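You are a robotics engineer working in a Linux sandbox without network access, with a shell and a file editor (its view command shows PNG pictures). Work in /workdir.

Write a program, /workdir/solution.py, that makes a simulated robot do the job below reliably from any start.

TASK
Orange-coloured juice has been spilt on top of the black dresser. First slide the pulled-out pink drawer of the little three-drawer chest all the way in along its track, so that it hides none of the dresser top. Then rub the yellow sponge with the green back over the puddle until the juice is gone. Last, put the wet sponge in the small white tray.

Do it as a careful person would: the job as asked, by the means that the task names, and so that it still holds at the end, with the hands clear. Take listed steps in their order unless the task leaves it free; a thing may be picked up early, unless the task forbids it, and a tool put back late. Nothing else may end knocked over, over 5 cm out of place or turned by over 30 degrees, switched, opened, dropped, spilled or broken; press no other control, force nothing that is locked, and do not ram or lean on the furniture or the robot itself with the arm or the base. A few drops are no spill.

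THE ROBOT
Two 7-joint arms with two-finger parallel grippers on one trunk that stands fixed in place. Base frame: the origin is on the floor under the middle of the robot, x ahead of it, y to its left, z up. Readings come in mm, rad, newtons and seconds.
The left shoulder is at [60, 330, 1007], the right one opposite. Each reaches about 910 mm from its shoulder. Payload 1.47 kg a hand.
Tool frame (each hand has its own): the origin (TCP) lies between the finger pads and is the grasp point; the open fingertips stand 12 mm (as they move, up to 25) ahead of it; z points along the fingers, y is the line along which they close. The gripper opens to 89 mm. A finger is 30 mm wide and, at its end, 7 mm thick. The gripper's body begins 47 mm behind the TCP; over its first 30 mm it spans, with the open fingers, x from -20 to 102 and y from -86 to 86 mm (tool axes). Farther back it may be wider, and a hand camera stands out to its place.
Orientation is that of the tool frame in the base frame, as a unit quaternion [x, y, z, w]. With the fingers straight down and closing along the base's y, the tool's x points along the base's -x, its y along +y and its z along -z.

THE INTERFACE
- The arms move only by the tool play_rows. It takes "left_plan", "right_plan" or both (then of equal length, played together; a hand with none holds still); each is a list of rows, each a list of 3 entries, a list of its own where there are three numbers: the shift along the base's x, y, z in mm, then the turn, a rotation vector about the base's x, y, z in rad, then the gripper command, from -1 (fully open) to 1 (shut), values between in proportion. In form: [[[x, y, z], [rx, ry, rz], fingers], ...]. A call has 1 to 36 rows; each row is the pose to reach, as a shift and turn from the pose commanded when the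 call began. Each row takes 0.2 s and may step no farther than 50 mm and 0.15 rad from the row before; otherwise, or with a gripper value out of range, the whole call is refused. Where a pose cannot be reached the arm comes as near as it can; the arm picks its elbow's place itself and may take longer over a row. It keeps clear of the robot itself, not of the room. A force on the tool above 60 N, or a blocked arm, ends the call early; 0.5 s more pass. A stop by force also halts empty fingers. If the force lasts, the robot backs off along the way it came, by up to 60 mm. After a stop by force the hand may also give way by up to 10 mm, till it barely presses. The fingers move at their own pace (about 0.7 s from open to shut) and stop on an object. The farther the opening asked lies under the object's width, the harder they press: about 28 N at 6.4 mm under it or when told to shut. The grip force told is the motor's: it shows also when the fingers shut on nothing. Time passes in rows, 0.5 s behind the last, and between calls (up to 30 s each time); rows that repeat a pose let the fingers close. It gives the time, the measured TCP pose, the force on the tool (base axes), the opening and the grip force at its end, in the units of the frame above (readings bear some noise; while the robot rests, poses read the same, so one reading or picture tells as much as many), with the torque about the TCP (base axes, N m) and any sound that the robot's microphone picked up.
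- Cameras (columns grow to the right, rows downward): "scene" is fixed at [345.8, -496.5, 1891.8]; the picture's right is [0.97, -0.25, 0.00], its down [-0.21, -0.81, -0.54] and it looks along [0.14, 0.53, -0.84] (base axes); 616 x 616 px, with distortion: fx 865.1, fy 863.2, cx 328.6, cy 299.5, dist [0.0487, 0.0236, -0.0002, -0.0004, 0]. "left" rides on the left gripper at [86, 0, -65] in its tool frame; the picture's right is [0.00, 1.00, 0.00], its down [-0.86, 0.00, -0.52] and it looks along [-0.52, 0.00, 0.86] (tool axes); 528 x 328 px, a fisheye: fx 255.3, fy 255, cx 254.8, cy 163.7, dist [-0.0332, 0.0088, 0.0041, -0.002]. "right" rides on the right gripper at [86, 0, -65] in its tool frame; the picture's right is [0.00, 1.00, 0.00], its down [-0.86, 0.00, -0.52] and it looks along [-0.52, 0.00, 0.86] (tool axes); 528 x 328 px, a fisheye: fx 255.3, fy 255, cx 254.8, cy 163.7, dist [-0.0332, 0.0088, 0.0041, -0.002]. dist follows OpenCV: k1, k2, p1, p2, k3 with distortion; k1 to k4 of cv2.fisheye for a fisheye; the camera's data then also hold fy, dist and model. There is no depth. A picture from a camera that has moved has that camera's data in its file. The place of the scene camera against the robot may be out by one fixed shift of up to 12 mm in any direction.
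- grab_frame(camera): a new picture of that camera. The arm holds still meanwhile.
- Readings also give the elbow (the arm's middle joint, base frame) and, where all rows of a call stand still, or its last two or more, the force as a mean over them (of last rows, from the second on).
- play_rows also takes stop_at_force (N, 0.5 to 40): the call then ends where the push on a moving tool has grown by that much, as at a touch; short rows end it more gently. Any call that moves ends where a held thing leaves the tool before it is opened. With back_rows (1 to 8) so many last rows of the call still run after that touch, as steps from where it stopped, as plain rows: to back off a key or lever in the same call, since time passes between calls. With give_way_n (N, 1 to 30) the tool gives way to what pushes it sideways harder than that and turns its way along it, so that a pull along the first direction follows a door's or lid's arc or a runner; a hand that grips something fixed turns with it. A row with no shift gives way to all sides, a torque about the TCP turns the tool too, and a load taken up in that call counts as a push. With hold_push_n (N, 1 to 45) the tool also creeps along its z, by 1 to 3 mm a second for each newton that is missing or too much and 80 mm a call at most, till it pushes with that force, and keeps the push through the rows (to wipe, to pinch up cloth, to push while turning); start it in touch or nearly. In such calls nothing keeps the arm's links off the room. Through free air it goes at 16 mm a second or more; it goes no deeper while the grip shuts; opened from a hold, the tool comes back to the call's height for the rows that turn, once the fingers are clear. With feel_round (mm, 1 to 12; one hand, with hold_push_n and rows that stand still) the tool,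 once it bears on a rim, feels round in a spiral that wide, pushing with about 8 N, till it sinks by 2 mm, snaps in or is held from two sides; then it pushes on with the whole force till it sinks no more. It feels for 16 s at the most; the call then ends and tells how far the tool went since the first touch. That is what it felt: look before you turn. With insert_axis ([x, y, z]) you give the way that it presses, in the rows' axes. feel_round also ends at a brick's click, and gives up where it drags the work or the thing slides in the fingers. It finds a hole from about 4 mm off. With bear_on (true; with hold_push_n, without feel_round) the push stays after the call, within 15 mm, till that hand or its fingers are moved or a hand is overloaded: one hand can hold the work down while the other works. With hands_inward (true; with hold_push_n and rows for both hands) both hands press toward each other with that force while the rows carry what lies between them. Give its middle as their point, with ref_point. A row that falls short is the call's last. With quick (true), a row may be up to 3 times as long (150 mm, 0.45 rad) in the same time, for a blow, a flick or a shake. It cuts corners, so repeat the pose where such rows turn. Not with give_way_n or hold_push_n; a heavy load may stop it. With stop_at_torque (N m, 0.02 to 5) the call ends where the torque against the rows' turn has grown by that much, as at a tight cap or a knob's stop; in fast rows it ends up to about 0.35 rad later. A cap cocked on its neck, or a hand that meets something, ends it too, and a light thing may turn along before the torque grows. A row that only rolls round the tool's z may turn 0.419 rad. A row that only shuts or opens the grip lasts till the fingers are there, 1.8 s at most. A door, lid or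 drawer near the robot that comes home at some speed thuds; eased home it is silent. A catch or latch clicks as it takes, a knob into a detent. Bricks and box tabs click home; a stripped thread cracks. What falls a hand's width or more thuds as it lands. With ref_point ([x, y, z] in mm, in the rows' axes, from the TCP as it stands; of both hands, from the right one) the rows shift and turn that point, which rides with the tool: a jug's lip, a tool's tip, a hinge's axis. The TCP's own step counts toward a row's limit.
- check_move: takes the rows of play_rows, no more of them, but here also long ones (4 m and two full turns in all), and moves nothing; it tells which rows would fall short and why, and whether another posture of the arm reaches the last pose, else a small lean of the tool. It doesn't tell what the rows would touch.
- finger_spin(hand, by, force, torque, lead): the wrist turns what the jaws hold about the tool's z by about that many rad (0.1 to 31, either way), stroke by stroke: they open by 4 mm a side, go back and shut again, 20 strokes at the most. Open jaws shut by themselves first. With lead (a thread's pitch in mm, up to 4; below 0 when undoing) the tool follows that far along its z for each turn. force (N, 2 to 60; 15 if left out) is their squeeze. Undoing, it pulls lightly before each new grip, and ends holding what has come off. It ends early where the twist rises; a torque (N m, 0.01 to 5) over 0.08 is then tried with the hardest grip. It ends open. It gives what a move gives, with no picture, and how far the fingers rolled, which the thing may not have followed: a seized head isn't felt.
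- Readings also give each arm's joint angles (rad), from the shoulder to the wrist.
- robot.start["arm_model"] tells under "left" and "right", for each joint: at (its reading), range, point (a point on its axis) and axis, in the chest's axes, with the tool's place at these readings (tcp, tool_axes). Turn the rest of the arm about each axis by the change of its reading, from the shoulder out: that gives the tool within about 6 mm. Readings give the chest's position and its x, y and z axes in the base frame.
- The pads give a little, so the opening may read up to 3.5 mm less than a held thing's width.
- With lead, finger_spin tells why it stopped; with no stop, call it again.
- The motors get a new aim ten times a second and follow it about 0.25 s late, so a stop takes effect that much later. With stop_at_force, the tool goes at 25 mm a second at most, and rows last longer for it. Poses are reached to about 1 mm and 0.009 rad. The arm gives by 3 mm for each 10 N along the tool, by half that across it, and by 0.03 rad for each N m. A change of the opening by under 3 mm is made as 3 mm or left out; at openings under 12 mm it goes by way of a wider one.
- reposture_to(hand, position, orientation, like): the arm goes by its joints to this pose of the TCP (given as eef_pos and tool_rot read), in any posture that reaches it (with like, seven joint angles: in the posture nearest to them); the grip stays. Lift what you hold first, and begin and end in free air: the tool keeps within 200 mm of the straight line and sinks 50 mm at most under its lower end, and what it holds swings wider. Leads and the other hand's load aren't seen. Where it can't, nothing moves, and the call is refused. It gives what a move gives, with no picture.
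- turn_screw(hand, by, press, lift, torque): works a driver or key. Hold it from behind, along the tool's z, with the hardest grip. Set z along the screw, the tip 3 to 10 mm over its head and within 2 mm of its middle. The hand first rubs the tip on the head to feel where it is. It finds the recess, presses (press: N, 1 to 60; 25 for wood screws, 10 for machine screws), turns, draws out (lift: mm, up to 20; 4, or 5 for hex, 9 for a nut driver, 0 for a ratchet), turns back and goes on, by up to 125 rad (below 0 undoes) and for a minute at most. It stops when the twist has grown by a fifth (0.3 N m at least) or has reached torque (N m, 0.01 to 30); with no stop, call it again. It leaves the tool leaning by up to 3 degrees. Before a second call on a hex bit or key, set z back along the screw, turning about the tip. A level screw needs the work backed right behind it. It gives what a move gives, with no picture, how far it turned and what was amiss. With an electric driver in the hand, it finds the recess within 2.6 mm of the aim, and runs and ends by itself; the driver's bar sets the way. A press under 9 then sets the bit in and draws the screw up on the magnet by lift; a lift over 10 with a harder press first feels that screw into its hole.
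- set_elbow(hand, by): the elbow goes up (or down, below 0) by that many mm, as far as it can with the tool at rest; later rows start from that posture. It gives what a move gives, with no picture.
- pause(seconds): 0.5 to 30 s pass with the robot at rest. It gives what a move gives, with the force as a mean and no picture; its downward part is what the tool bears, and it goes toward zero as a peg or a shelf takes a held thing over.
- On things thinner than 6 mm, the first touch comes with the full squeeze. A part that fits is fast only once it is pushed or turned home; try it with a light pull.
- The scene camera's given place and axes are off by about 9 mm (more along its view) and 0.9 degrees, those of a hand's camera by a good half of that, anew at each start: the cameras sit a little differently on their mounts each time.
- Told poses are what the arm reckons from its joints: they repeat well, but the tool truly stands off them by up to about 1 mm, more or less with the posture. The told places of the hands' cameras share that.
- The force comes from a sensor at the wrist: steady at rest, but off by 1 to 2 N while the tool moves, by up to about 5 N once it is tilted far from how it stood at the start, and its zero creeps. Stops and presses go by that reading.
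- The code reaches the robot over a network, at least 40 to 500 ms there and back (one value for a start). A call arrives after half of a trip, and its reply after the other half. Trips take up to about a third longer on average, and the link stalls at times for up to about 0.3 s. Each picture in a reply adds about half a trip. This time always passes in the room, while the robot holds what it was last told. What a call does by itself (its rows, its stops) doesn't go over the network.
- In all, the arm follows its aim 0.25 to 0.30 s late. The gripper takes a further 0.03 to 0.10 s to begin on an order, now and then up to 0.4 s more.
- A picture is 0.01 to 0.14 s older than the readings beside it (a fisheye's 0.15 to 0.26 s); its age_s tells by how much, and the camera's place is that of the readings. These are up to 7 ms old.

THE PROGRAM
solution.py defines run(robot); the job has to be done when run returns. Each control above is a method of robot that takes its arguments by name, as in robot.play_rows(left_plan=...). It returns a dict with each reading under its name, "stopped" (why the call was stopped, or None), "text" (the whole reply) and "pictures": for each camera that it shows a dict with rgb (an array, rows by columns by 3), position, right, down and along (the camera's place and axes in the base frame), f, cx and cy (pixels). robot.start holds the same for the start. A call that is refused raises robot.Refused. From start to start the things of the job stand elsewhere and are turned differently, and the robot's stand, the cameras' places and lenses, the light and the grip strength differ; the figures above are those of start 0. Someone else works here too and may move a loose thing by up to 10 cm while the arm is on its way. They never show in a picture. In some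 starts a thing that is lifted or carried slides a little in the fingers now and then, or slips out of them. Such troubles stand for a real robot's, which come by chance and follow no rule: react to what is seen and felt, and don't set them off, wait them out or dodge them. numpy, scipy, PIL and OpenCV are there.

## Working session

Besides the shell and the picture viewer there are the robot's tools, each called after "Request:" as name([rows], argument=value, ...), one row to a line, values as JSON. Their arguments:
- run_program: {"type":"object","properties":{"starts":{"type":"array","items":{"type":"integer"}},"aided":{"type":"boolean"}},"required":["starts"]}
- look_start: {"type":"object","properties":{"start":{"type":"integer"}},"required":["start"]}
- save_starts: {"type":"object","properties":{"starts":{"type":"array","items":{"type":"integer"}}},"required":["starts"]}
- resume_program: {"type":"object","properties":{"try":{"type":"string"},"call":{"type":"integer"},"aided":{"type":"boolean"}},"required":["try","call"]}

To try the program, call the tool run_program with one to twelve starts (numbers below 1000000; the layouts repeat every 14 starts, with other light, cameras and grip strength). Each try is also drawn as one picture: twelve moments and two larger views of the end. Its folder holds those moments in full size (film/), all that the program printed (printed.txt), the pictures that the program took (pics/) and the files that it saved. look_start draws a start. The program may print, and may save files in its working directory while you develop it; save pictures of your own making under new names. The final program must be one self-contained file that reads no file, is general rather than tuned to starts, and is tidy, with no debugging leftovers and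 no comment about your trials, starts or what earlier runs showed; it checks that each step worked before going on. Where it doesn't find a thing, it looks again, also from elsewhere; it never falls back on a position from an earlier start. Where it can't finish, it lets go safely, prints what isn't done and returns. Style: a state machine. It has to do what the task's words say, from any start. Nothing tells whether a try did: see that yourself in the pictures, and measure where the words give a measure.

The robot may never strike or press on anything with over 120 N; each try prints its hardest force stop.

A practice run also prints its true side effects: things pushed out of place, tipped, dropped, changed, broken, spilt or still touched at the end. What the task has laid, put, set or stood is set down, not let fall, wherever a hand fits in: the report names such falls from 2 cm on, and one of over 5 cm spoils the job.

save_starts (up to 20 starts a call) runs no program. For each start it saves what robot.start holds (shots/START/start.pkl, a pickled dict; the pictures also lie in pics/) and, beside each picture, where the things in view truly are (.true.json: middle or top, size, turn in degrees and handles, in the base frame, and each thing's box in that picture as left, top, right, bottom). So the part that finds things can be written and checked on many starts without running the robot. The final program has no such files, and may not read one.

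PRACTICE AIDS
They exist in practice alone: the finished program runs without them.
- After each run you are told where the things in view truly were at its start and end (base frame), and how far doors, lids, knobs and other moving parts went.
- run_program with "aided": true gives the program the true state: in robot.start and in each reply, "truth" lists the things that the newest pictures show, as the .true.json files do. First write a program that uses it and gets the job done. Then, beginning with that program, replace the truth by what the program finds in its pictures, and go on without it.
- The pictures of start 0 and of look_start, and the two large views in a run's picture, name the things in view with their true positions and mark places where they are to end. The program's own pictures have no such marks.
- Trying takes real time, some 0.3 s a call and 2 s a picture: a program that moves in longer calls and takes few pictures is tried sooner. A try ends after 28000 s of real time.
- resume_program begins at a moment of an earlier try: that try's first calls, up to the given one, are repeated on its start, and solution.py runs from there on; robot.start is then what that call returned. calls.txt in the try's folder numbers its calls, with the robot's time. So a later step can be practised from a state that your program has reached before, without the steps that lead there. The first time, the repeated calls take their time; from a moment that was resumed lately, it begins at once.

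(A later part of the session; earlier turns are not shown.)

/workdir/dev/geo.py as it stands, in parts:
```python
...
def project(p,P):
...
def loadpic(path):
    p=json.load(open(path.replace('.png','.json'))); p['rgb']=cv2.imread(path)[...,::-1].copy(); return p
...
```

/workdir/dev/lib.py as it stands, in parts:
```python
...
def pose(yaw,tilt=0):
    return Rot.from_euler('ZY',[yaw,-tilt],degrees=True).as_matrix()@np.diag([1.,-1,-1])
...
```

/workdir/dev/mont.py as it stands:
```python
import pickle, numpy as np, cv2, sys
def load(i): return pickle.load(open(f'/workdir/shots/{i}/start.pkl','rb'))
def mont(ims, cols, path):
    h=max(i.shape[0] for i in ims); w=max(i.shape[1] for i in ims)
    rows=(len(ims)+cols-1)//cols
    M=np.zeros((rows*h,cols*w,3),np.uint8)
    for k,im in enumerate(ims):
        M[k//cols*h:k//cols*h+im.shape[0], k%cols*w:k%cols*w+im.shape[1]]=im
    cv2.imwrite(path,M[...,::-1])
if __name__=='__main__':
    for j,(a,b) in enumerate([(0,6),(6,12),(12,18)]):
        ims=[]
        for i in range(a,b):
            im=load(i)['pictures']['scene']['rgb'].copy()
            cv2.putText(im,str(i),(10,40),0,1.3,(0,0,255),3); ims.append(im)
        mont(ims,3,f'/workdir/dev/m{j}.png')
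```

```bash
cd /workdir; ls; ls dev; ls runs; cat dev/geo.py; cat dev/lib.py; cat dev/t1.py; cat solution.py
```

```text
dev
pics
runs
shots
solution.py
start0
col.py
geo.py
kin.py
lib.py
m0.png
m1.png
m2.png
mont.py
show.py
t1.py
tab.py
002_start15
003_start15
004_start15
005_start8
006_start8
011_start0
011_start1
011_start10
011_start13
011_start2
011_start3
011_start4
011_start5
011_start6
011_start7
011_start8
011_start9
import numpy as np, cv2, pickle, json
from scipy.spatial.transform import Rotation as Rot
def load(i): return pickle.load(open(f'/workdir/shots/{i}/start.pkl','rb'))
def truth(i):
    T={}
    for c in ['scene','left','right']:
        for t in json.load(open(f'/workdir/shots/{i}/pics/000_{c}.true.json'))['things']: T.setdefault(t['name'],t)
    return T
def project(p,P):
    P=np.asarray(P,float); A=np.array([p['right'],p['down'],p['along']],float)
    Q=(P-np.array(p['position']))@A.T
    k=p['dist']
    if p['model']=='fisheye':
        r=np.hypot(Q[...,0],Q[...,1])+1e-9; th=np.arctan2(r,Q[...,2])
        d=th*(1+k[0]*th**2+k[1]*th**4+k[2]*th**6+k[3]*th**8)
        x=Q[...,0]/r*d; y=Q[...,1]/r*d
    else:
        a=Q[...,0]/Q[...,2]; b=Q[...,1]/Q[...,2]; r2=a*a+b*b
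        s=1+k[0]*r2+k[1]*r2**2+k[4]*r2**3
        x=a*s+2*k[2]*a*b+k[3]*(r2+2*a*a); y=b*s+k[2]*(r2+2*b*b)+2*k[3]*a*b
    return np.stack([p['f']*x+p['cx'],p['fy']*y+p['cy']],-1)
def rays(p,uv):
    uv=np.asarray(uv,float).reshape(-1,1,2); K=np.array([[p['f'],0,p['cx']],[0,p['fy'],p['cy']],[0,0,1.]])
    if p['model']=='fisheye': n=cv2.fisheye.undistortPoints(uv,K,np.array(p['dist'],float))
    else: n=cv2.undistortPoints(uv,K,np.array(p['dist'],float))
    n=n.reshape(-1,2); A=np.array([p['right'],p['down'],p['along']],float)
    d=np.c_[n,np.ones(len(n))]@A
    return d/np.linalg.norm(d,axis=1)[:,None]
def onz(p,uv,z):
    d=rays(p,uv); o=np.array(p['position']); return o+d*((z-o[2])/d[:,2])[:,None]
def tri(ps,uvs):
    A=np.zeros((3,3)); b=np.zeros(3)
    for p,uv in zip(ps,uvs):
        d=rays(p,uv)[0]; M=np.eye(3)-np.outer(d,d); A+=M; b+=M@np.array(p['position'])
    return np.linalg.solve(A,b)
def loadpic(path):
    p=json.load(open(path.replace('.png','.json'))); p['rgb']=cv2.imread(path)[...,::-1].copy(); return p
def ortho(p,org,ax,z,a0,a1,l0,l1,s=1.,grid=0):
    # rows: depth decreasing (far at top), cols: lateral decreasing (left at left)
    lat=np.array([-ax[1],ax[0],0]); A,Lx=np.meshgrid(np.arange(a1,a0,-s),np.arange(l1,l0,-s),indexing='ij')
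    P=np.array([org[0],org[1],z])+A[...,None]*ax+Lx[...,None]*lat
    uv=project(p,P).astype(np.float32); im=cv2.remap(p['rgb'],uv[...,0],uv[...,1],cv2.INTER_LINEAR)
    if grid:
        for a in range(int(np.ceil(a0/grid))*grid,a1,grid):
            y=int((a1-a)/s); im[y:y+1,::3]=(0,255,255); cv2.putText(im,str(a),(0,y),0,.35,(0,255,255))
        for l in range(int(np.ceil(l0/grid))*grid,l1,grid):
            x=int((l1-l)/s); im[::3,x:x+1]=(0,255,255); cv2.putText(im,str(l),(x,10),0,.35,(0,255,255))
    return im
def frame(T):
    d=T['pink mini drawer']; h=np.array(d['handles'][0]); ax=-np.array(d['axis']); ax/=np.linalg.norm(ax); lat=np.array([-ax[1],ax[0],0])
    z0=h[2]-59; o=h+ax*d['now']; o[2]=z0
    return o,ax,lat,d['now']
import numpy as np, cv2, pickle
from scipy.spatial.transform import Rotation as Rot
np.set_printoptions(precision=1,suppress=True,linewidth=200)
UP=np.array([0,0,1.])
def pose(yaw,tilt=0):
    return Rot.from_euler('ZY',[yaw,-tilt],degrees=True).as_matrix()@np.diag([1.,-1,-1])
def dirv(a): return np.array([np.cos(np.radians(a)),np.sin(np.radians(a)),0])
class Hand:
    def __init__(s,robot,name):
        s.robot=robot; s.name=name; s.grip=-1; s.take(robot.start,True)
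        if robot.start['time_s']>0:
            s.yaw=np.degrees(np.arctan2(s.R[1,0],s.R[0,0])); s.tilt=np.degrees(np.arcsin(s.R[2,0])); print(list(robot.start)); return
        m=robot.start['arm_model'][name]
        s.yaw=180.*np.sign(m['at'][6]*m['axis'][6][2]); s.tilt=0.
    def take(s,r,sync):
        s.r=r; s.pos=np.array(r[s.name+'_eef_pos']); s.R=Rot.from_quat(r[s.name+'_tool_rot']).as_matrix()
        s.F=np.array(r[s.name+'_ft_force']); s.w=r[s.name+'_gripper_width']
        if sync: s.cp=s.pos.copy(); s.cR=s.R.copy()
    def go(s,p=None,yaw=None,tilt=None,w=None,step=40,hold=0,say=False,via=(),**kw):
        p=s.cp if p is None else np.array(p,float); yaw=s.yaw if yaw is None else yaw; tilt=s.tilt if tilt is None else tilt
        if w is not None: s.grip=float(np.clip(1-w/44.4,-1,1))
        if abs(yaw-s.yaw)>150:
            s.go((p+s.cp)/2,(yaw+s.yaw)/2,(tilt+s.tilt)/2,step=step)
            return s.go(p,yaw,tilt,step=step)
        rows=[]; a=np.r_[s.cp,s.yaw,s.tilt]
        for b in [np.r_[v,yaw,tilt] for v in list(via)+[p]]:
            n=max(1,int(np.ceil(max(np.linalg.norm((b-a)[:3])/step,np.linalg.norm((b-a)[3:])/7.5))))
            for k in range(1,n+1):
                q=a+(b-a)*k/n
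                rows.append([(q[:3]-s.cp).tolist(),Rot.from_matrix(pose(*q[3:])@s.cR.T).as_rotvec().tolist(),s.grip])
            a=b
        rows+=[rows[-1]]*hold
        r=s.robot.play_rows(**{s.name+'_plan':rows},**kw); R=pose(yaw,tilt)
        s.cp=p; s.cR=R; s.yaw=yaw; s.tilt=tilt; s.take(r,r['stopped'] is not None)
        print(s.name[0],r['time_s'],'aim',p,'at',s.pos,'re %.3f'%np.linalg.norm(Rot.from_matrix(R@s.R.T).as_rotvec()),'F',s.F,'w',s.w,r[s.name+'_grasp_force'],'q',np.array(r[s.name+'_joint angles']),r['stopped'] or '',r.get('sound',''))
        if say: print([l for l in r['text'].split('\n') if not l.startswith(('left_','right_','chest'))], list(r))
        return r
def thing(r,name):
    for t in r['truth']['things'] if isinstance(r['truth'],dict) else r['truth']:
        if t['name']==name: return t
def sponge_truth(r):
    t=thing(r,'sponge')
    if t is None: print('no sponge in view'); return None,None
    c=np.array(t['corners'])[:,:2]; e=max([c[1]-c[0],c[2]-c[1]],key=np.linalg.norm)
    yaw=(np.degrees(np.arctan2(e[1],e[0]))+115)%180-115
    print('  sponge',t['centre'],'yaw %.0f'%yaw,'top',t['top_z'],t['corners'])
    return np.array(t['centre']),yaw
import sys; sys.path.insert(0,'dev')
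from geo import *
from scipy import ndimage
from mont import mont
np.set_printoptions(precision=1,suppress=True,linewidth=200)
def hue_mask(hsv,hue,spread,sat,val):
    h,s,v=np.moveaxis(hsv,-1,0)
    return (abs((h-hue+180)%360-180)<spread)&(s>sat[0])&(s<sat[1])&(v>val)
def blobs(mask,least):
    lab,n=ndimage.label(ndimage.binary_opening(mask))
    sizes=np.bincount(lab.ravel()); return [lab==k for k in range(1,n+1) if sizes[k]>=least]
def near(m,r): return cv2.dilate(m.astype(np.uint8),np.ones((2*r+1,2*r+1),np.uint8))>0
def find(p):
    hsv=cv2.cvtColor(cv2.GaussianBlur(p['rgb'].astype(np.float32)/255,(0,0),.7),cv2.COLOR_RGB2HSV)
    pink=hue_mask(hsv,343,23,(.25,.7),.3); blue=hue_mask(hsv,213,17,(.45,1.1),.25); green=hue_mask(hsv,142,20,(.33,1.1),.35)
    B=blobs(blue,60); 
    if not B: return None,None
    g=near(green,14); pk=near(pink,14)
    b=max(B,key=lambda b:min((b&g).sum(),(b&pk).sum()))
    if min((b&g).sum(),(b&pk).sum())<10: return None,None
    nb=near(b,14)
    P=blobs(pink,150)
    if not P: return None,None
    a=max(P,key=lambda a:(a&nb).sum()*np.sqrt(a.sum()))
    return (a,b) if (a&nb).any() else (None,None)
bad=[];E=[]
for i in range(100):
    s=load(i); T=truth(i); o,ax,lat,now=frame(T); c=o-ax*(now-45)+[0,0,35]
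    ps=[];uv=[]
    for cam in ['scene','left','right']:
        p=s['pictures'][cam]; a,b=find(p)
        if a is None: e=None
        else:
            v,u=ndimage.center_of_mass(a); d=rays(p,[u,v])[0]; w=c-p['position']; e=np.linalg.norm(w-d*(w@d)); ps.append(p); uv.append([u,v])
        if e is None or e>45:
            print(i,cam,e); im=p['rgb'].copy()
            if a is not None: im[a]=(255,255,0); im[b]=(0,255,255)
            bad.append(cv2.resize(im,None,fx=.6,fy=.6))
    if len(ps)>=2: E.append(tri(ps,uv)-c)
E=np.array(E); print(len(E),E.mean(0),E.std(0),E.min(0),E.max(0))
if bad: mont(bad[:20],5,'dev/m0.png')
import numpy as np, cv2, pickle
from scipy.spatial.transform import Rotation as Rot
np.set_printoptions(precision=1,suppress=True,linewidth=200)
UP=np.array([0,0,1.])
def pose(yaw,tilt=0):
    return Rot.from_euler('ZY',[yaw,-tilt],degrees=True).as_matrix()@np.diag([1.,-1,-1])
def dirv(a): return np.array([np.cos(np.radians(a)),np.sin(np.radians(a)),0])
class Hand:
    def __init__(s,robot,name):
        s.robot=robot; s.name=name; s.grip=-1; s.take(robot.start,True)
        if robot.start['time_s']>0:
            s.yaw=np.degrees(np.arctan2(s.R[1,0],s.R[0,0])); s.tilt=np.degrees(np.arcsin(s.R[2,0])); print(list(robot.start)); return
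        m=robot.start['arm_model'][name]
        s.yaw=180.*np.sign(m['at'][6]*m['axis'][6][2]); s.tilt=0.
    def take(s,r,sync):
        s.r=r; s.pos=np.array(r[s.name+'_eef_pos']); s.R=Rot.from_quat(r[s.name+'_tool_rot']).as_matrix()
        s.F=np.array(r[s.name+'_ft_force']); s.w=r[s.name+'_gripper_width']
        if sync: s.cp=s.pos.copy(); s.cR=s.R.copy()
    def go(s,p=None,yaw=None,tilt=None,w=None,step=40,hold=0,say=False,via=(),**kw):
        p=s.cp if p is None else np.array(p,float); yaw=s.yaw if yaw is None else yaw; tilt=s.tilt if tilt is None else tilt
        if w is not None: s.grip=float(np.clip(1-w/44.4,-1,1))
        if abs(yaw-s.yaw)>150:
            s.go((p+s.cp)/2,(yaw+s.yaw)/2,(tilt+s.tilt)/2,step=step)
            return s.go(p,yaw,tilt,step=step)
        rows=[]; a=np.r_[s.cp,s.yaw,s.tilt]
        for b in [np.r_[v,yaw,tilt] for v in list(via)+[p]]:
            n=max(1,int(np.ceil(max(np.linalg.norm((b-a)[:3])/step,np.linalg.norm((b-a)[3:])/7.5))))
            for k in range(1,n+1):
                q=a+(b-a)*k/n
                rows.append([(q[:3]-s.cp).tolist(),Rot.from_matrix(pose(*q[3:])@s.cR.T).as_rotvec().tolist(),s.grip])
            a=b
        rows+=[rows[-1]]*hold
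        r=s.robot.play_rows(**{s.name+'_plan':rows},**kw); R=pose(yaw,tilt)
        s.cp=p; s.cR=R; s.yaw=yaw; s.tilt=tilt; s.take(r,r['stopped'] is not None)
        print(s.name[0],r['time_s'],'aim',p,'at',s.pos,'re %.3f'%np.linalg.norm(Rot.from_matrix(R@s.R.T).as_rotvec()),'F',s.F,'w',s.w,r[s.name+'_grasp_force'],'q',np.array(r[s.name+'_joint angles']),r['stopped'] or '',r.get('sound',''))
        if say: print([l for l in r['text'].split('\n') if not l.startswith(('left_','right_','chest'))], list(r))
        return r
def thing(r,name):
    for t in r['truth']['things'] if isinstance(r['truth'],dict) else r['truth']:
        if t['name']==name: return t
def sponge_truth(r):
    t=thing(r,'sponge')
    if t is None: print('no sponge in view'); return None,None
    c=np.array(t['corners'])[:,:2]; e=max([c[1]-c[0],c[2]-c[1]],key=np.linalg.norm)
    yaw=(np.degrees(np.arctan2(e[1],e[0]))+115)%180-115
    print('  sponge',t['centre'],'yaw %.0f'%yaw,'top',t['top_z'],t['corners'])
    return np.array(t['centre']),yaw
def run(robot):
    s=robot.start; L=Hand(robot,'left'); R=Hand(robot,'right'); G=lambda c: robot.grab_frame(camera=c)
    d=thing(robot.start,'pink mini drawer'); ax=-np.array(d['axis']); ax/=np.linalg.norm(ax); lat=np.cross(UP,ax)
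    h=np.array(d['handles'][0]); yaw=np.degrees(np.arctan2(ax[1],ax[0])); z0=h[2]-59; shut=h+ax*d['now']
    P=lambda a,l,z: np.r_[(shut+ax*a+lat*l)[:2],z0+z]
    now=d['now']
    R.go(P(-now-150,0,235),yaw+170,-18); G('right')
    R.go(P(-now-15,0,215),yaw+170,-15); G('right')
    R.go([330,-430,1130],tilt=0)
    L.go([400,130,1130],-20,25)
    L.go(P(-100,310,235),-10,30); G('left')
    if abs(now-110)<.5:
        L.go(P(-20,250,260),-20,75)
        for w in (89,72,38,0): L.go(w=w,hold=3); G('scene')
```

```bash
cd /workdir; cat dev/show.py; cat dev/mont.py; cat dev/kin.py; ls runs/011_start8 runs/011_start8/pics; nproc; free -g
```

```text
import sys,glob,cv2,numpy as np
sys.path.insert(0,'/workdir/dev')
from mont import mont
# usage: show.py run pattern cols scale [first last]
fs=sorted(f for f in glob.glob(glob.glob(f'/workdir/runs/{sys.argv[1]}*')[0]+f'/pics/*{sys.argv[2]}*.png'))
if len(sys.argv)>5: fs=fs[int(sys.argv[5]):int(sys.argv[6])]
ims=[]
for f in fs:
    im=cv2.imread(f)[...,::-1]; im=cv2.resize(im,None,fx=float(sys.argv[4]),fy=float(sys.argv[4]),interpolation=cv2.INTER_CUBIC)
    cv2.putText(im,f.split('/')[-1][:-4],(5,20),0,.6,(0,255,255),2); ims.append(im)
mont(ims,int(sys.argv[3]),'/workdir/dev/m0.png')
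import pickle, numpy as np, cv2, sys
def load(i): return pickle.load(open(f'/workdir/shots/{i}/start.pkl','rb'))
def mont(ims, cols, path):
    h=max(i.shape[0] for i in ims); w=max(i.shape[1] for i in ims)
    rows=(len(ims)+cols-1)//cols
    M=np.zeros((rows*h,cols*w,3),np.uint8)
    for k,im in enumerate(ims):
        M[k//cols*h:k//cols*h+im.shape[0], k%cols*w:k%cols*w+im.shape[1]]=im
    cv2.imwrite(path,M[...,::-1])
if __name__=='__main__':
    for j,(a,b) in enumerate([(0,6),(6,12),(12,18)]):
        ims=[]
        for i in range(a,b):
            im=load(i)['pictures']['scene']['rgb'].copy()
            cv2.putText(im,str(i),(10,40),0,1.3,(0,0,255),3); ims.append(im)
        mont(ims,3,f'/workdir/dev/m{j}.png')
import numpy as np
from scipy.spatial.transform import Rotation as Rot
def rodr(a,t):
    K=np.array([[0,-a[2],a[1]],[a[2],0,-a[0]],[-a[1],a[0],0]]); return np.eye(3)+np.sin(t)*K+(1-np.cos(t))*K@K
class Arm:
    def __init__(s,start,h):
        m=start['arm_model'][h]; C=np.array(start['chest axes']).T; c=np.array(start['chest position'])
        s.q0=np.array(m['at']); s.rng=np.array(m['range']); s.pt=np.array(m['point'])@C.T+c; s.ax=np.array(m['axis'])@C.T
        s.ax/=np.linalg.norm(s.ax,axis=1)[:,None]
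        s.tcp=C@np.array(m['tcp'])+c; s.R=Rot.from_matrix(C@np.array(m['tool_axes']).T).as_matrix()
    def fk(s,q):
        R=np.eye(3); t=np.zeros(3); P=[];A=[]
        for i in range(7):
            P.append(R@s.pt[i]+t); A.append(R@s.ax[i])
            r=rodr(s.ax[i],q[i]-s.q0[i]); t=R@(s.pt[i]-r@s.pt[i])+t; R=R@r
        return R@s.tcp+t,R@s.R,np.array(P),np.array(A)
    def ik(s,p,R,q=None,it=80):
        q=(s.q0 if q is None else q).copy()
        for _ in range(it):
            t,M,P,A=s.fk(q); e=np.r_[p-t,300*Rot.from_matrix(R@M.T).as_rotvec()]
            if np.linalg.norm(e)<.3: break
            J=np.r_[np.cross(A,t-P).T,300*A.T]
            d=J.T@np.linalg.solve(J@J.T+100*np.eye(6),e); d*=min(1,.3/np.abs(d).max())
            q=np.clip(q+d,s.rng[:,0]+.05,s.rng[:,1]-.05)
        return q,np.linalg.norm(e)
DOWN=np.diag([-1.,1,-1])
def pose(yaw,tilt=0,roll=0):
    return Rot.from_euler('ZYX',[yaw,-tilt,roll],degrees=True).as_matrix()@DOWN
runs/011_start8:
calls.txt
film
film.png
pics
printed.txt
solution.py

runs/011_start8/pics:
000_left.json
000_left.png
000_right.json
000_right.png
000_scene.json
000_scene.png
007_right.json
007_right.png
009_right.json
009_right.png
016_left.json
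016_left.png
019_scene.json
019_scene.png
021_scene.json
021_scene.png
023_scene.json
023_scene.png
025_scene.json
025_scene.png
2
               total        used        free      shared  buff/cache   available
Mem:               3           0           3           0           0           3
Swap:              0           0           0
```

```bash
cd /workdir; cat > dev/v1.py <<'E'
import sys; sys.path.insert(0,'dev')
from geo import *; from mont import mont
import glob
S=[0,1,2,3,4,5,6,7,8,9,10,13]
for j,pat in enumerate([0,1,2]):
    ims=[]
    for i in S:
        fs=sorted(glob.glob(f'runs/011_start{i}/pics/*_right.png'))[1:]+sorted(glob.glob(f'runs/011_start{i}/pics/*_left.png'))[1:]
        im=loadpic(fs[pat])['rgb']; cv2.putText(im,str(i),(5,20),0,.6,(0,255,255),2); ims.append(im)
    mont(ims,3,f'dev/m{j}.png')
E
python3 dev/v1.py
```

```text
(no output)
```

View /workdir/dev/m0.png

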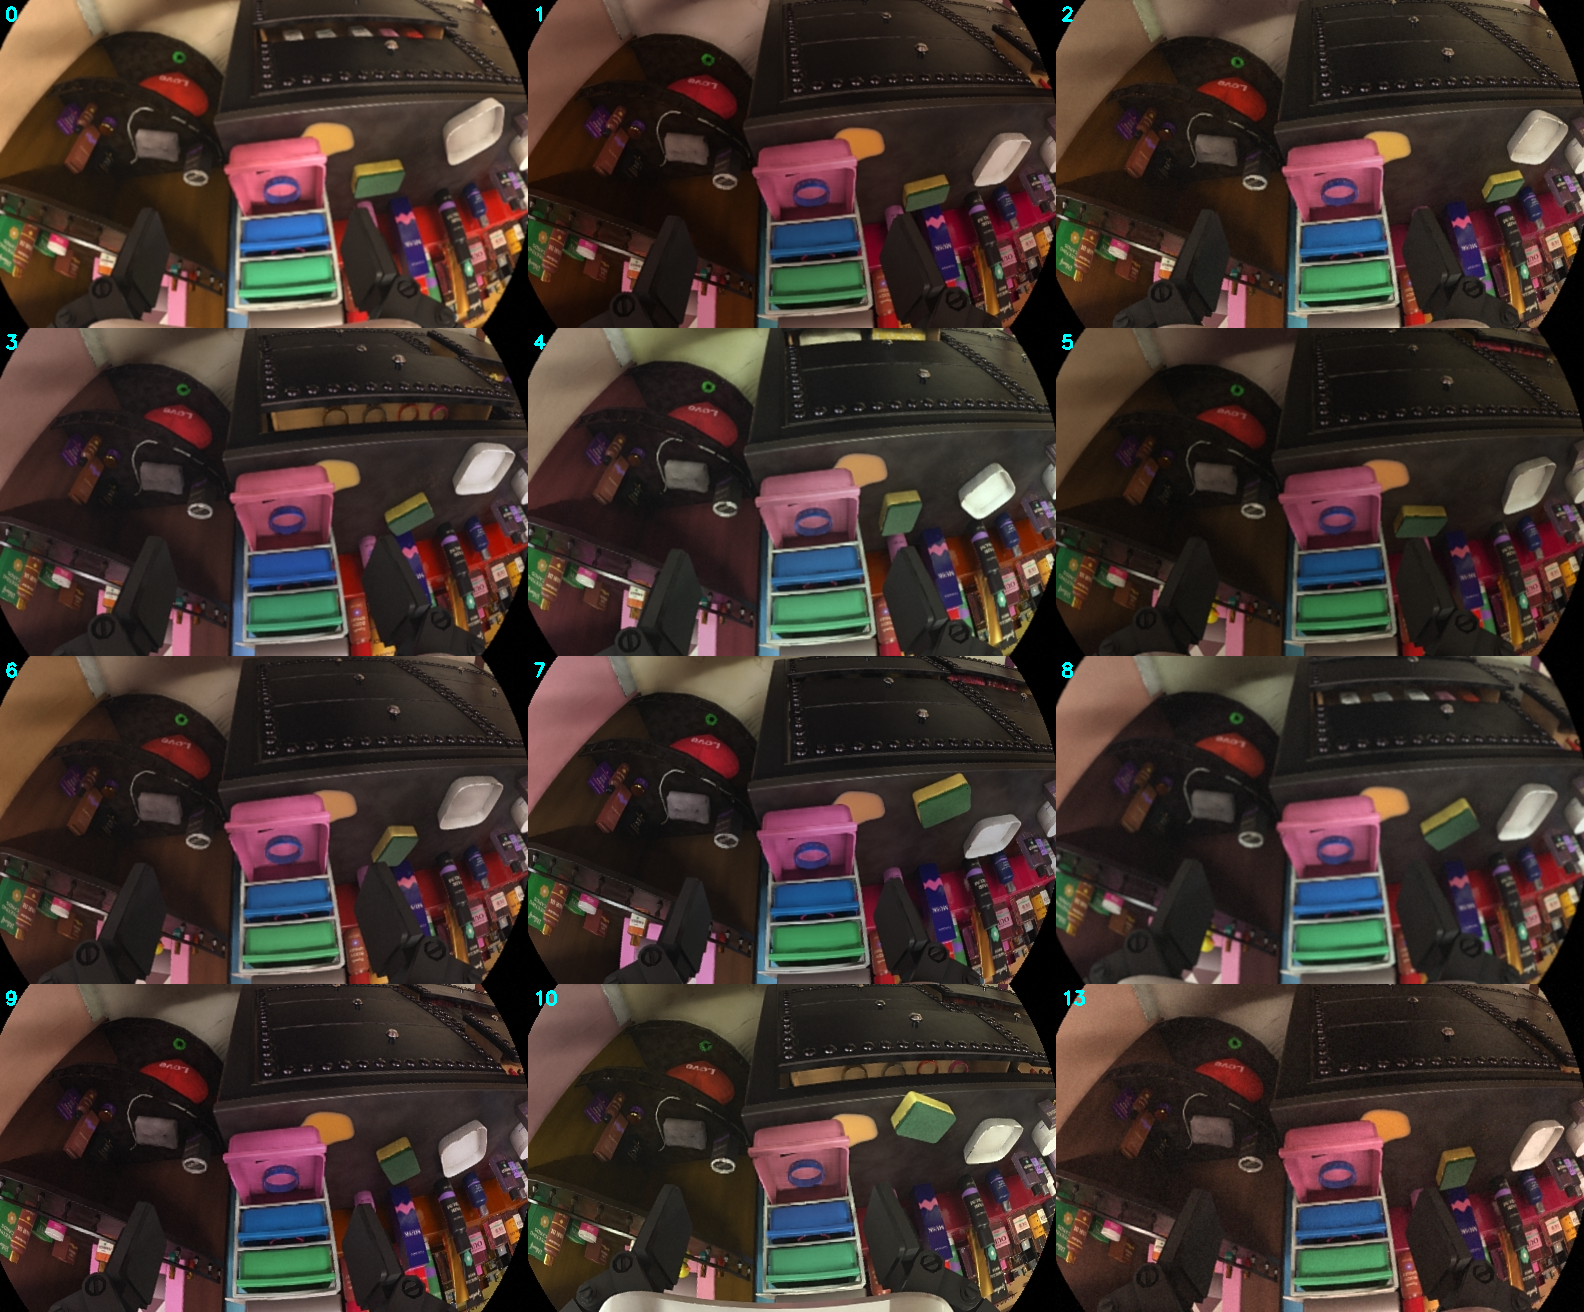

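View /workdir/dev/m1.png

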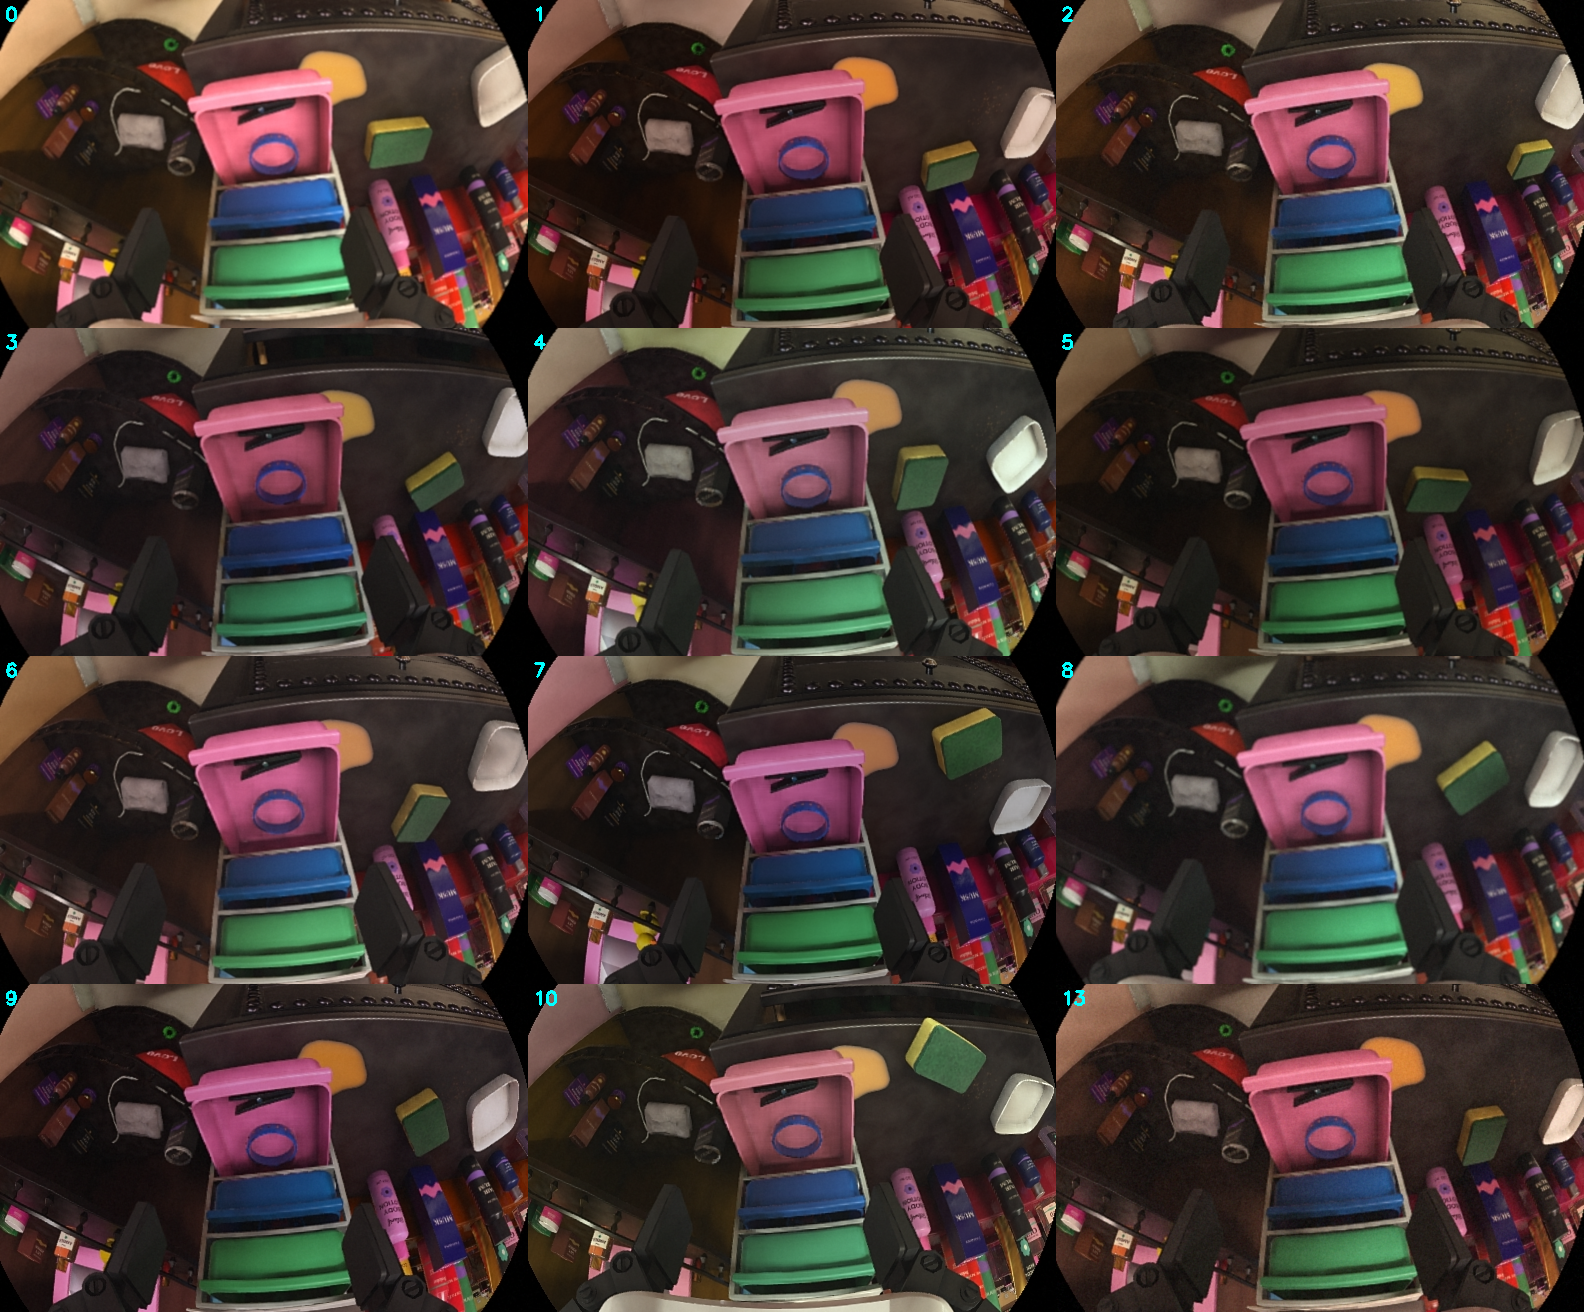

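View /workdir/dev/m2.png

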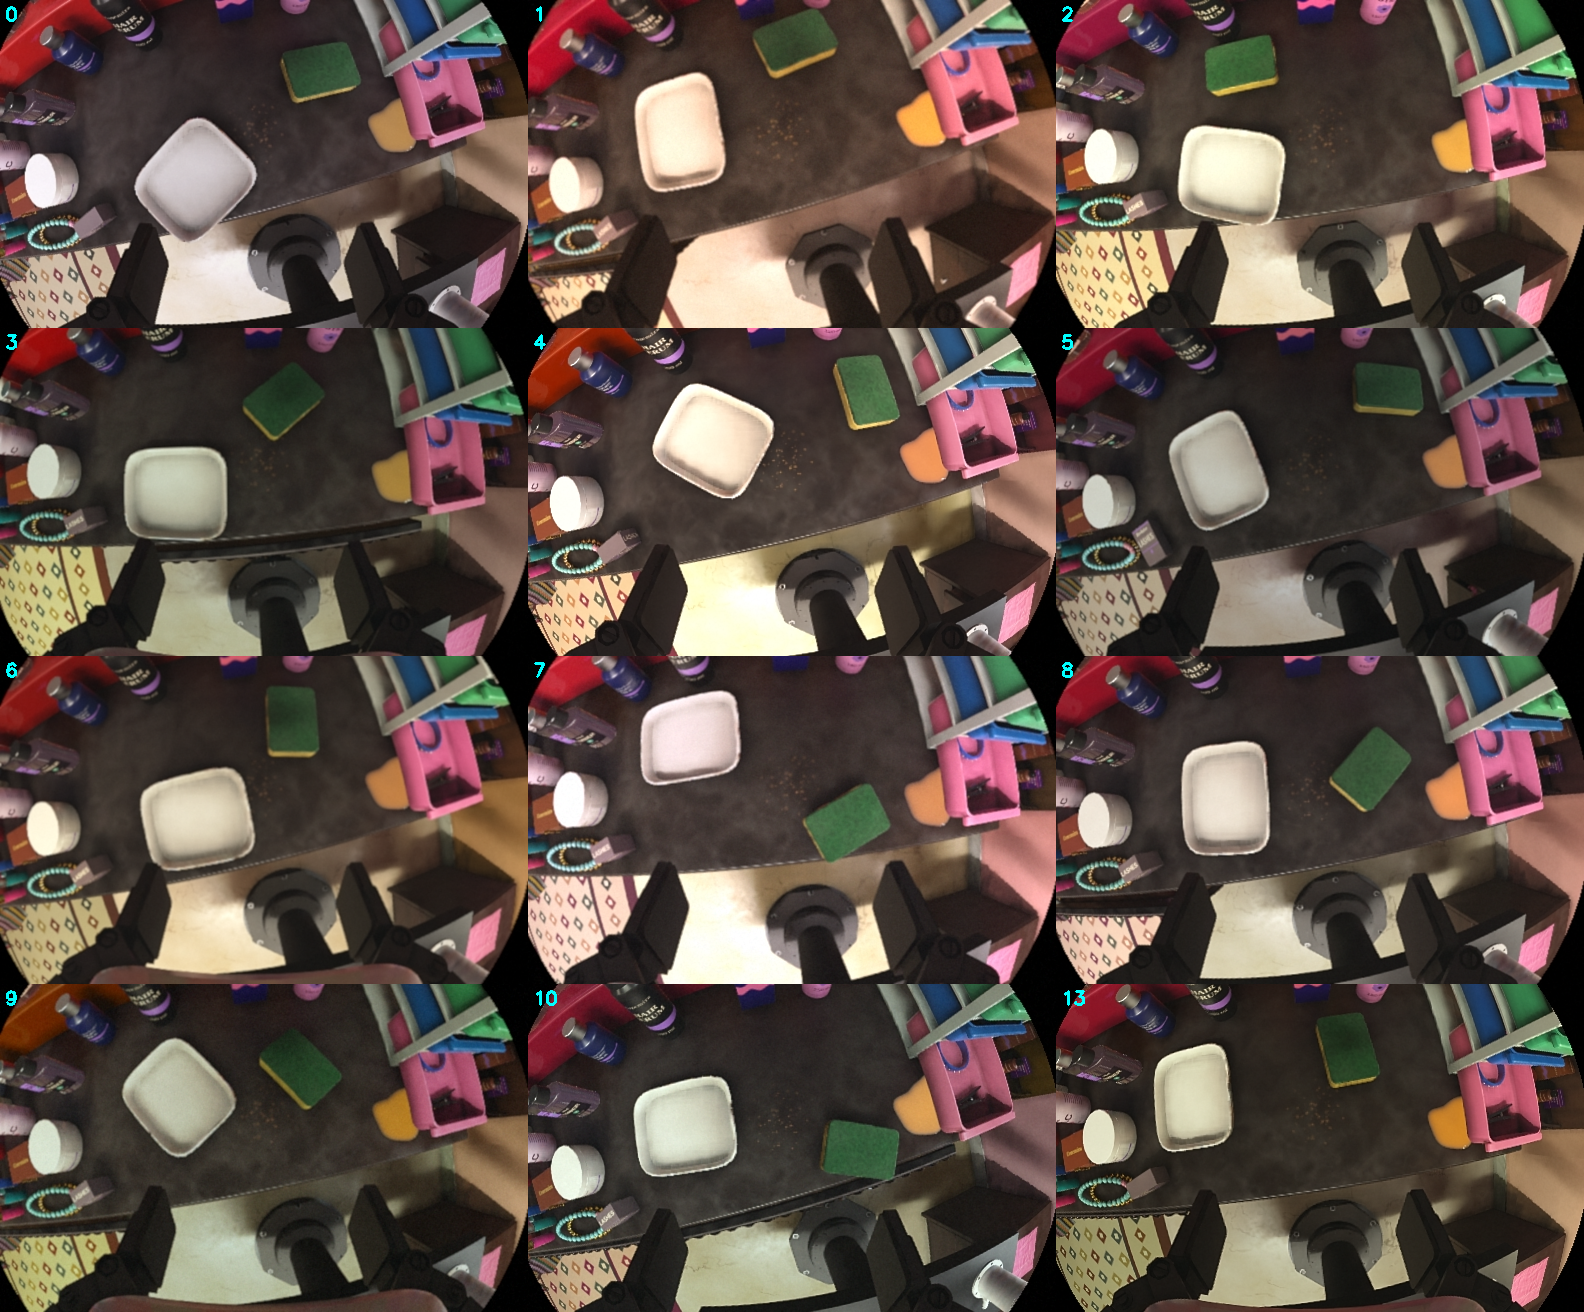

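```bash
cd /workdir; cat > dev/v2.py <<'E'
import sys; sys.path.insert(0,'dev')
from geo import *; from mont import mont
from lib import pose
import glob
print(open('runs/011_start8/printed.txt').read()[-1500:])
ims=[]
for f in sorted(glob.glob('runs/011_start8/pics/*_scene.png'))[1:]:
    p=loadpic(f); R=pose(-20,75); t=np.array([567,22,1127.])
    # rectify on the tool's y-z plane
    Z,Y=np.meshgrid(np.arange(50,-190,-.5),np.arange(130,-130,-.5),indexing='ij')
    P=t+Y[...,None]*R[:,1]+Z[...,None]*R[:,2]
    uv=project(p,P).astype(np.float32); im=cv2.remap(p['rgb'],uv[...,0],uv[...,1],cv2.INTER_CUBIC)
    im=(255*(im/255.)**.6).astype(np.uint8)
    for z in range(-180,50,20): im[int((50-z)*2),::4]=(0,255,255); cv2.putText(im,str(z),(0,int((50-z)*2)),0,.35,(0,255,255))
    for y in range(-120,130,20): im[::4,int((130-y)*2)]=(0,255,255); cv2.putText(im,str(y),(int((130-y)*2),10),0,.35,(0,255,255))
    ims.append(im)
mont(ims,2,'dev/m0.png')
E
python3 dev/v2.py
```

```text
at [ 328.2 -230.4 1102.1] re 0.006 F [ 0.8 -0.3  0. ] w 88.7 0.0 q [ 1.2 -1.  -0.4  2.4 -0.6  1.5 -2. ]  
r 14.3 aim [ 464.  -229.1 1082. ] at [ 464.2 -229.3 1082. ] re 0.006 F [ 0.1 -0.2 -0.2] w 88.7 0.1 q [ 1.3 -0.6 -0.8  2.1 -0.6  1.3 -2.2]  
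r 16.8 aim [ 330. -430. 1130.] at [ 329.6 -430.  1129.6] re 0.003 F [-0.1  0.5 -0.1] w 88.7 0.1 q [ 1.  -1.  -0.7  2.1 -0.6  1.9 -2.6]  
l 19.7 aim [ 390.2  111.5 1111.3] at [ 390.9  111.4 1111.4] re 0.003 F [ 0.4 -0.4 -0.1] w 88.7 0.1 q [ 0.6 -0.3 -0.1  2.   0.2  1.4 -1.3]  
l 22.6 aim [ 400.  130. 1130.] at [ 400.6  130.3 1129.2] re 0.005 F [ 0.5 -0.5 -0.4] w 88.7 0.1 q [ 0.2 -0.6  0.2  2.3  0.1  1.1  0.1]  
l 24.7 aim [ 485.9   81.1 1102. ] at [ 485.9   82.  1102.7] re 0.008 F [ 0.7 -0.4 -0.5] w 88.7 0.0 q [ 0.1 -0.3  0.4  2.2 -0.1  0.8  0.4]  
l 27.1 aim [ 566.5   21.9 1127. ] at [ 565.7   22.2 1126.7] re 0.005 F [ 1.2 -0.6 -0.8] w 88.7 0.1 q [-1.  -0.5  1.3  2.4 -0.4 -0.5  0.9]  
l 29.4 aim [ 566.5   21.9 1127. ] at [ 567.3   21.7 1126.9] re 0.003 F [ 1.5 -0.5 -0.6] w 88.7 0.1 q [-1.  -0.5  1.3  2.4 -0.4 -0.5  0.9]  
l 31.4 aim [ 566.5   21.9 1127. ] at [ 567.2   21.6 1126.8] re 0.004 F [ 1.3 -0.8 -0.7] w 72.1 0.1 q [-1.  -0.5  1.3  2.4 -0.4 -0.5  0.9]  
l 33.6 aim [ 566.5   21.9 1127. ] at [ 567.2   21.6 1126.8] re 0.004 F [ 1.5 -0.7 -0.5] w 38.1 0.2 q [-1.  -0.5  1.3  2.4 -0.4 -0.5  0.9]  
l 35.8 aim [ 566.5   21.9 1127. ] at [ 567.2   21.6 1126.8] re 0.004 F [ 1.3 -0.7 -0.6] w 0.0 18.0 q [-1.  -0.5  1.3  2.4 -0.4 -0.5  0.9]  
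```

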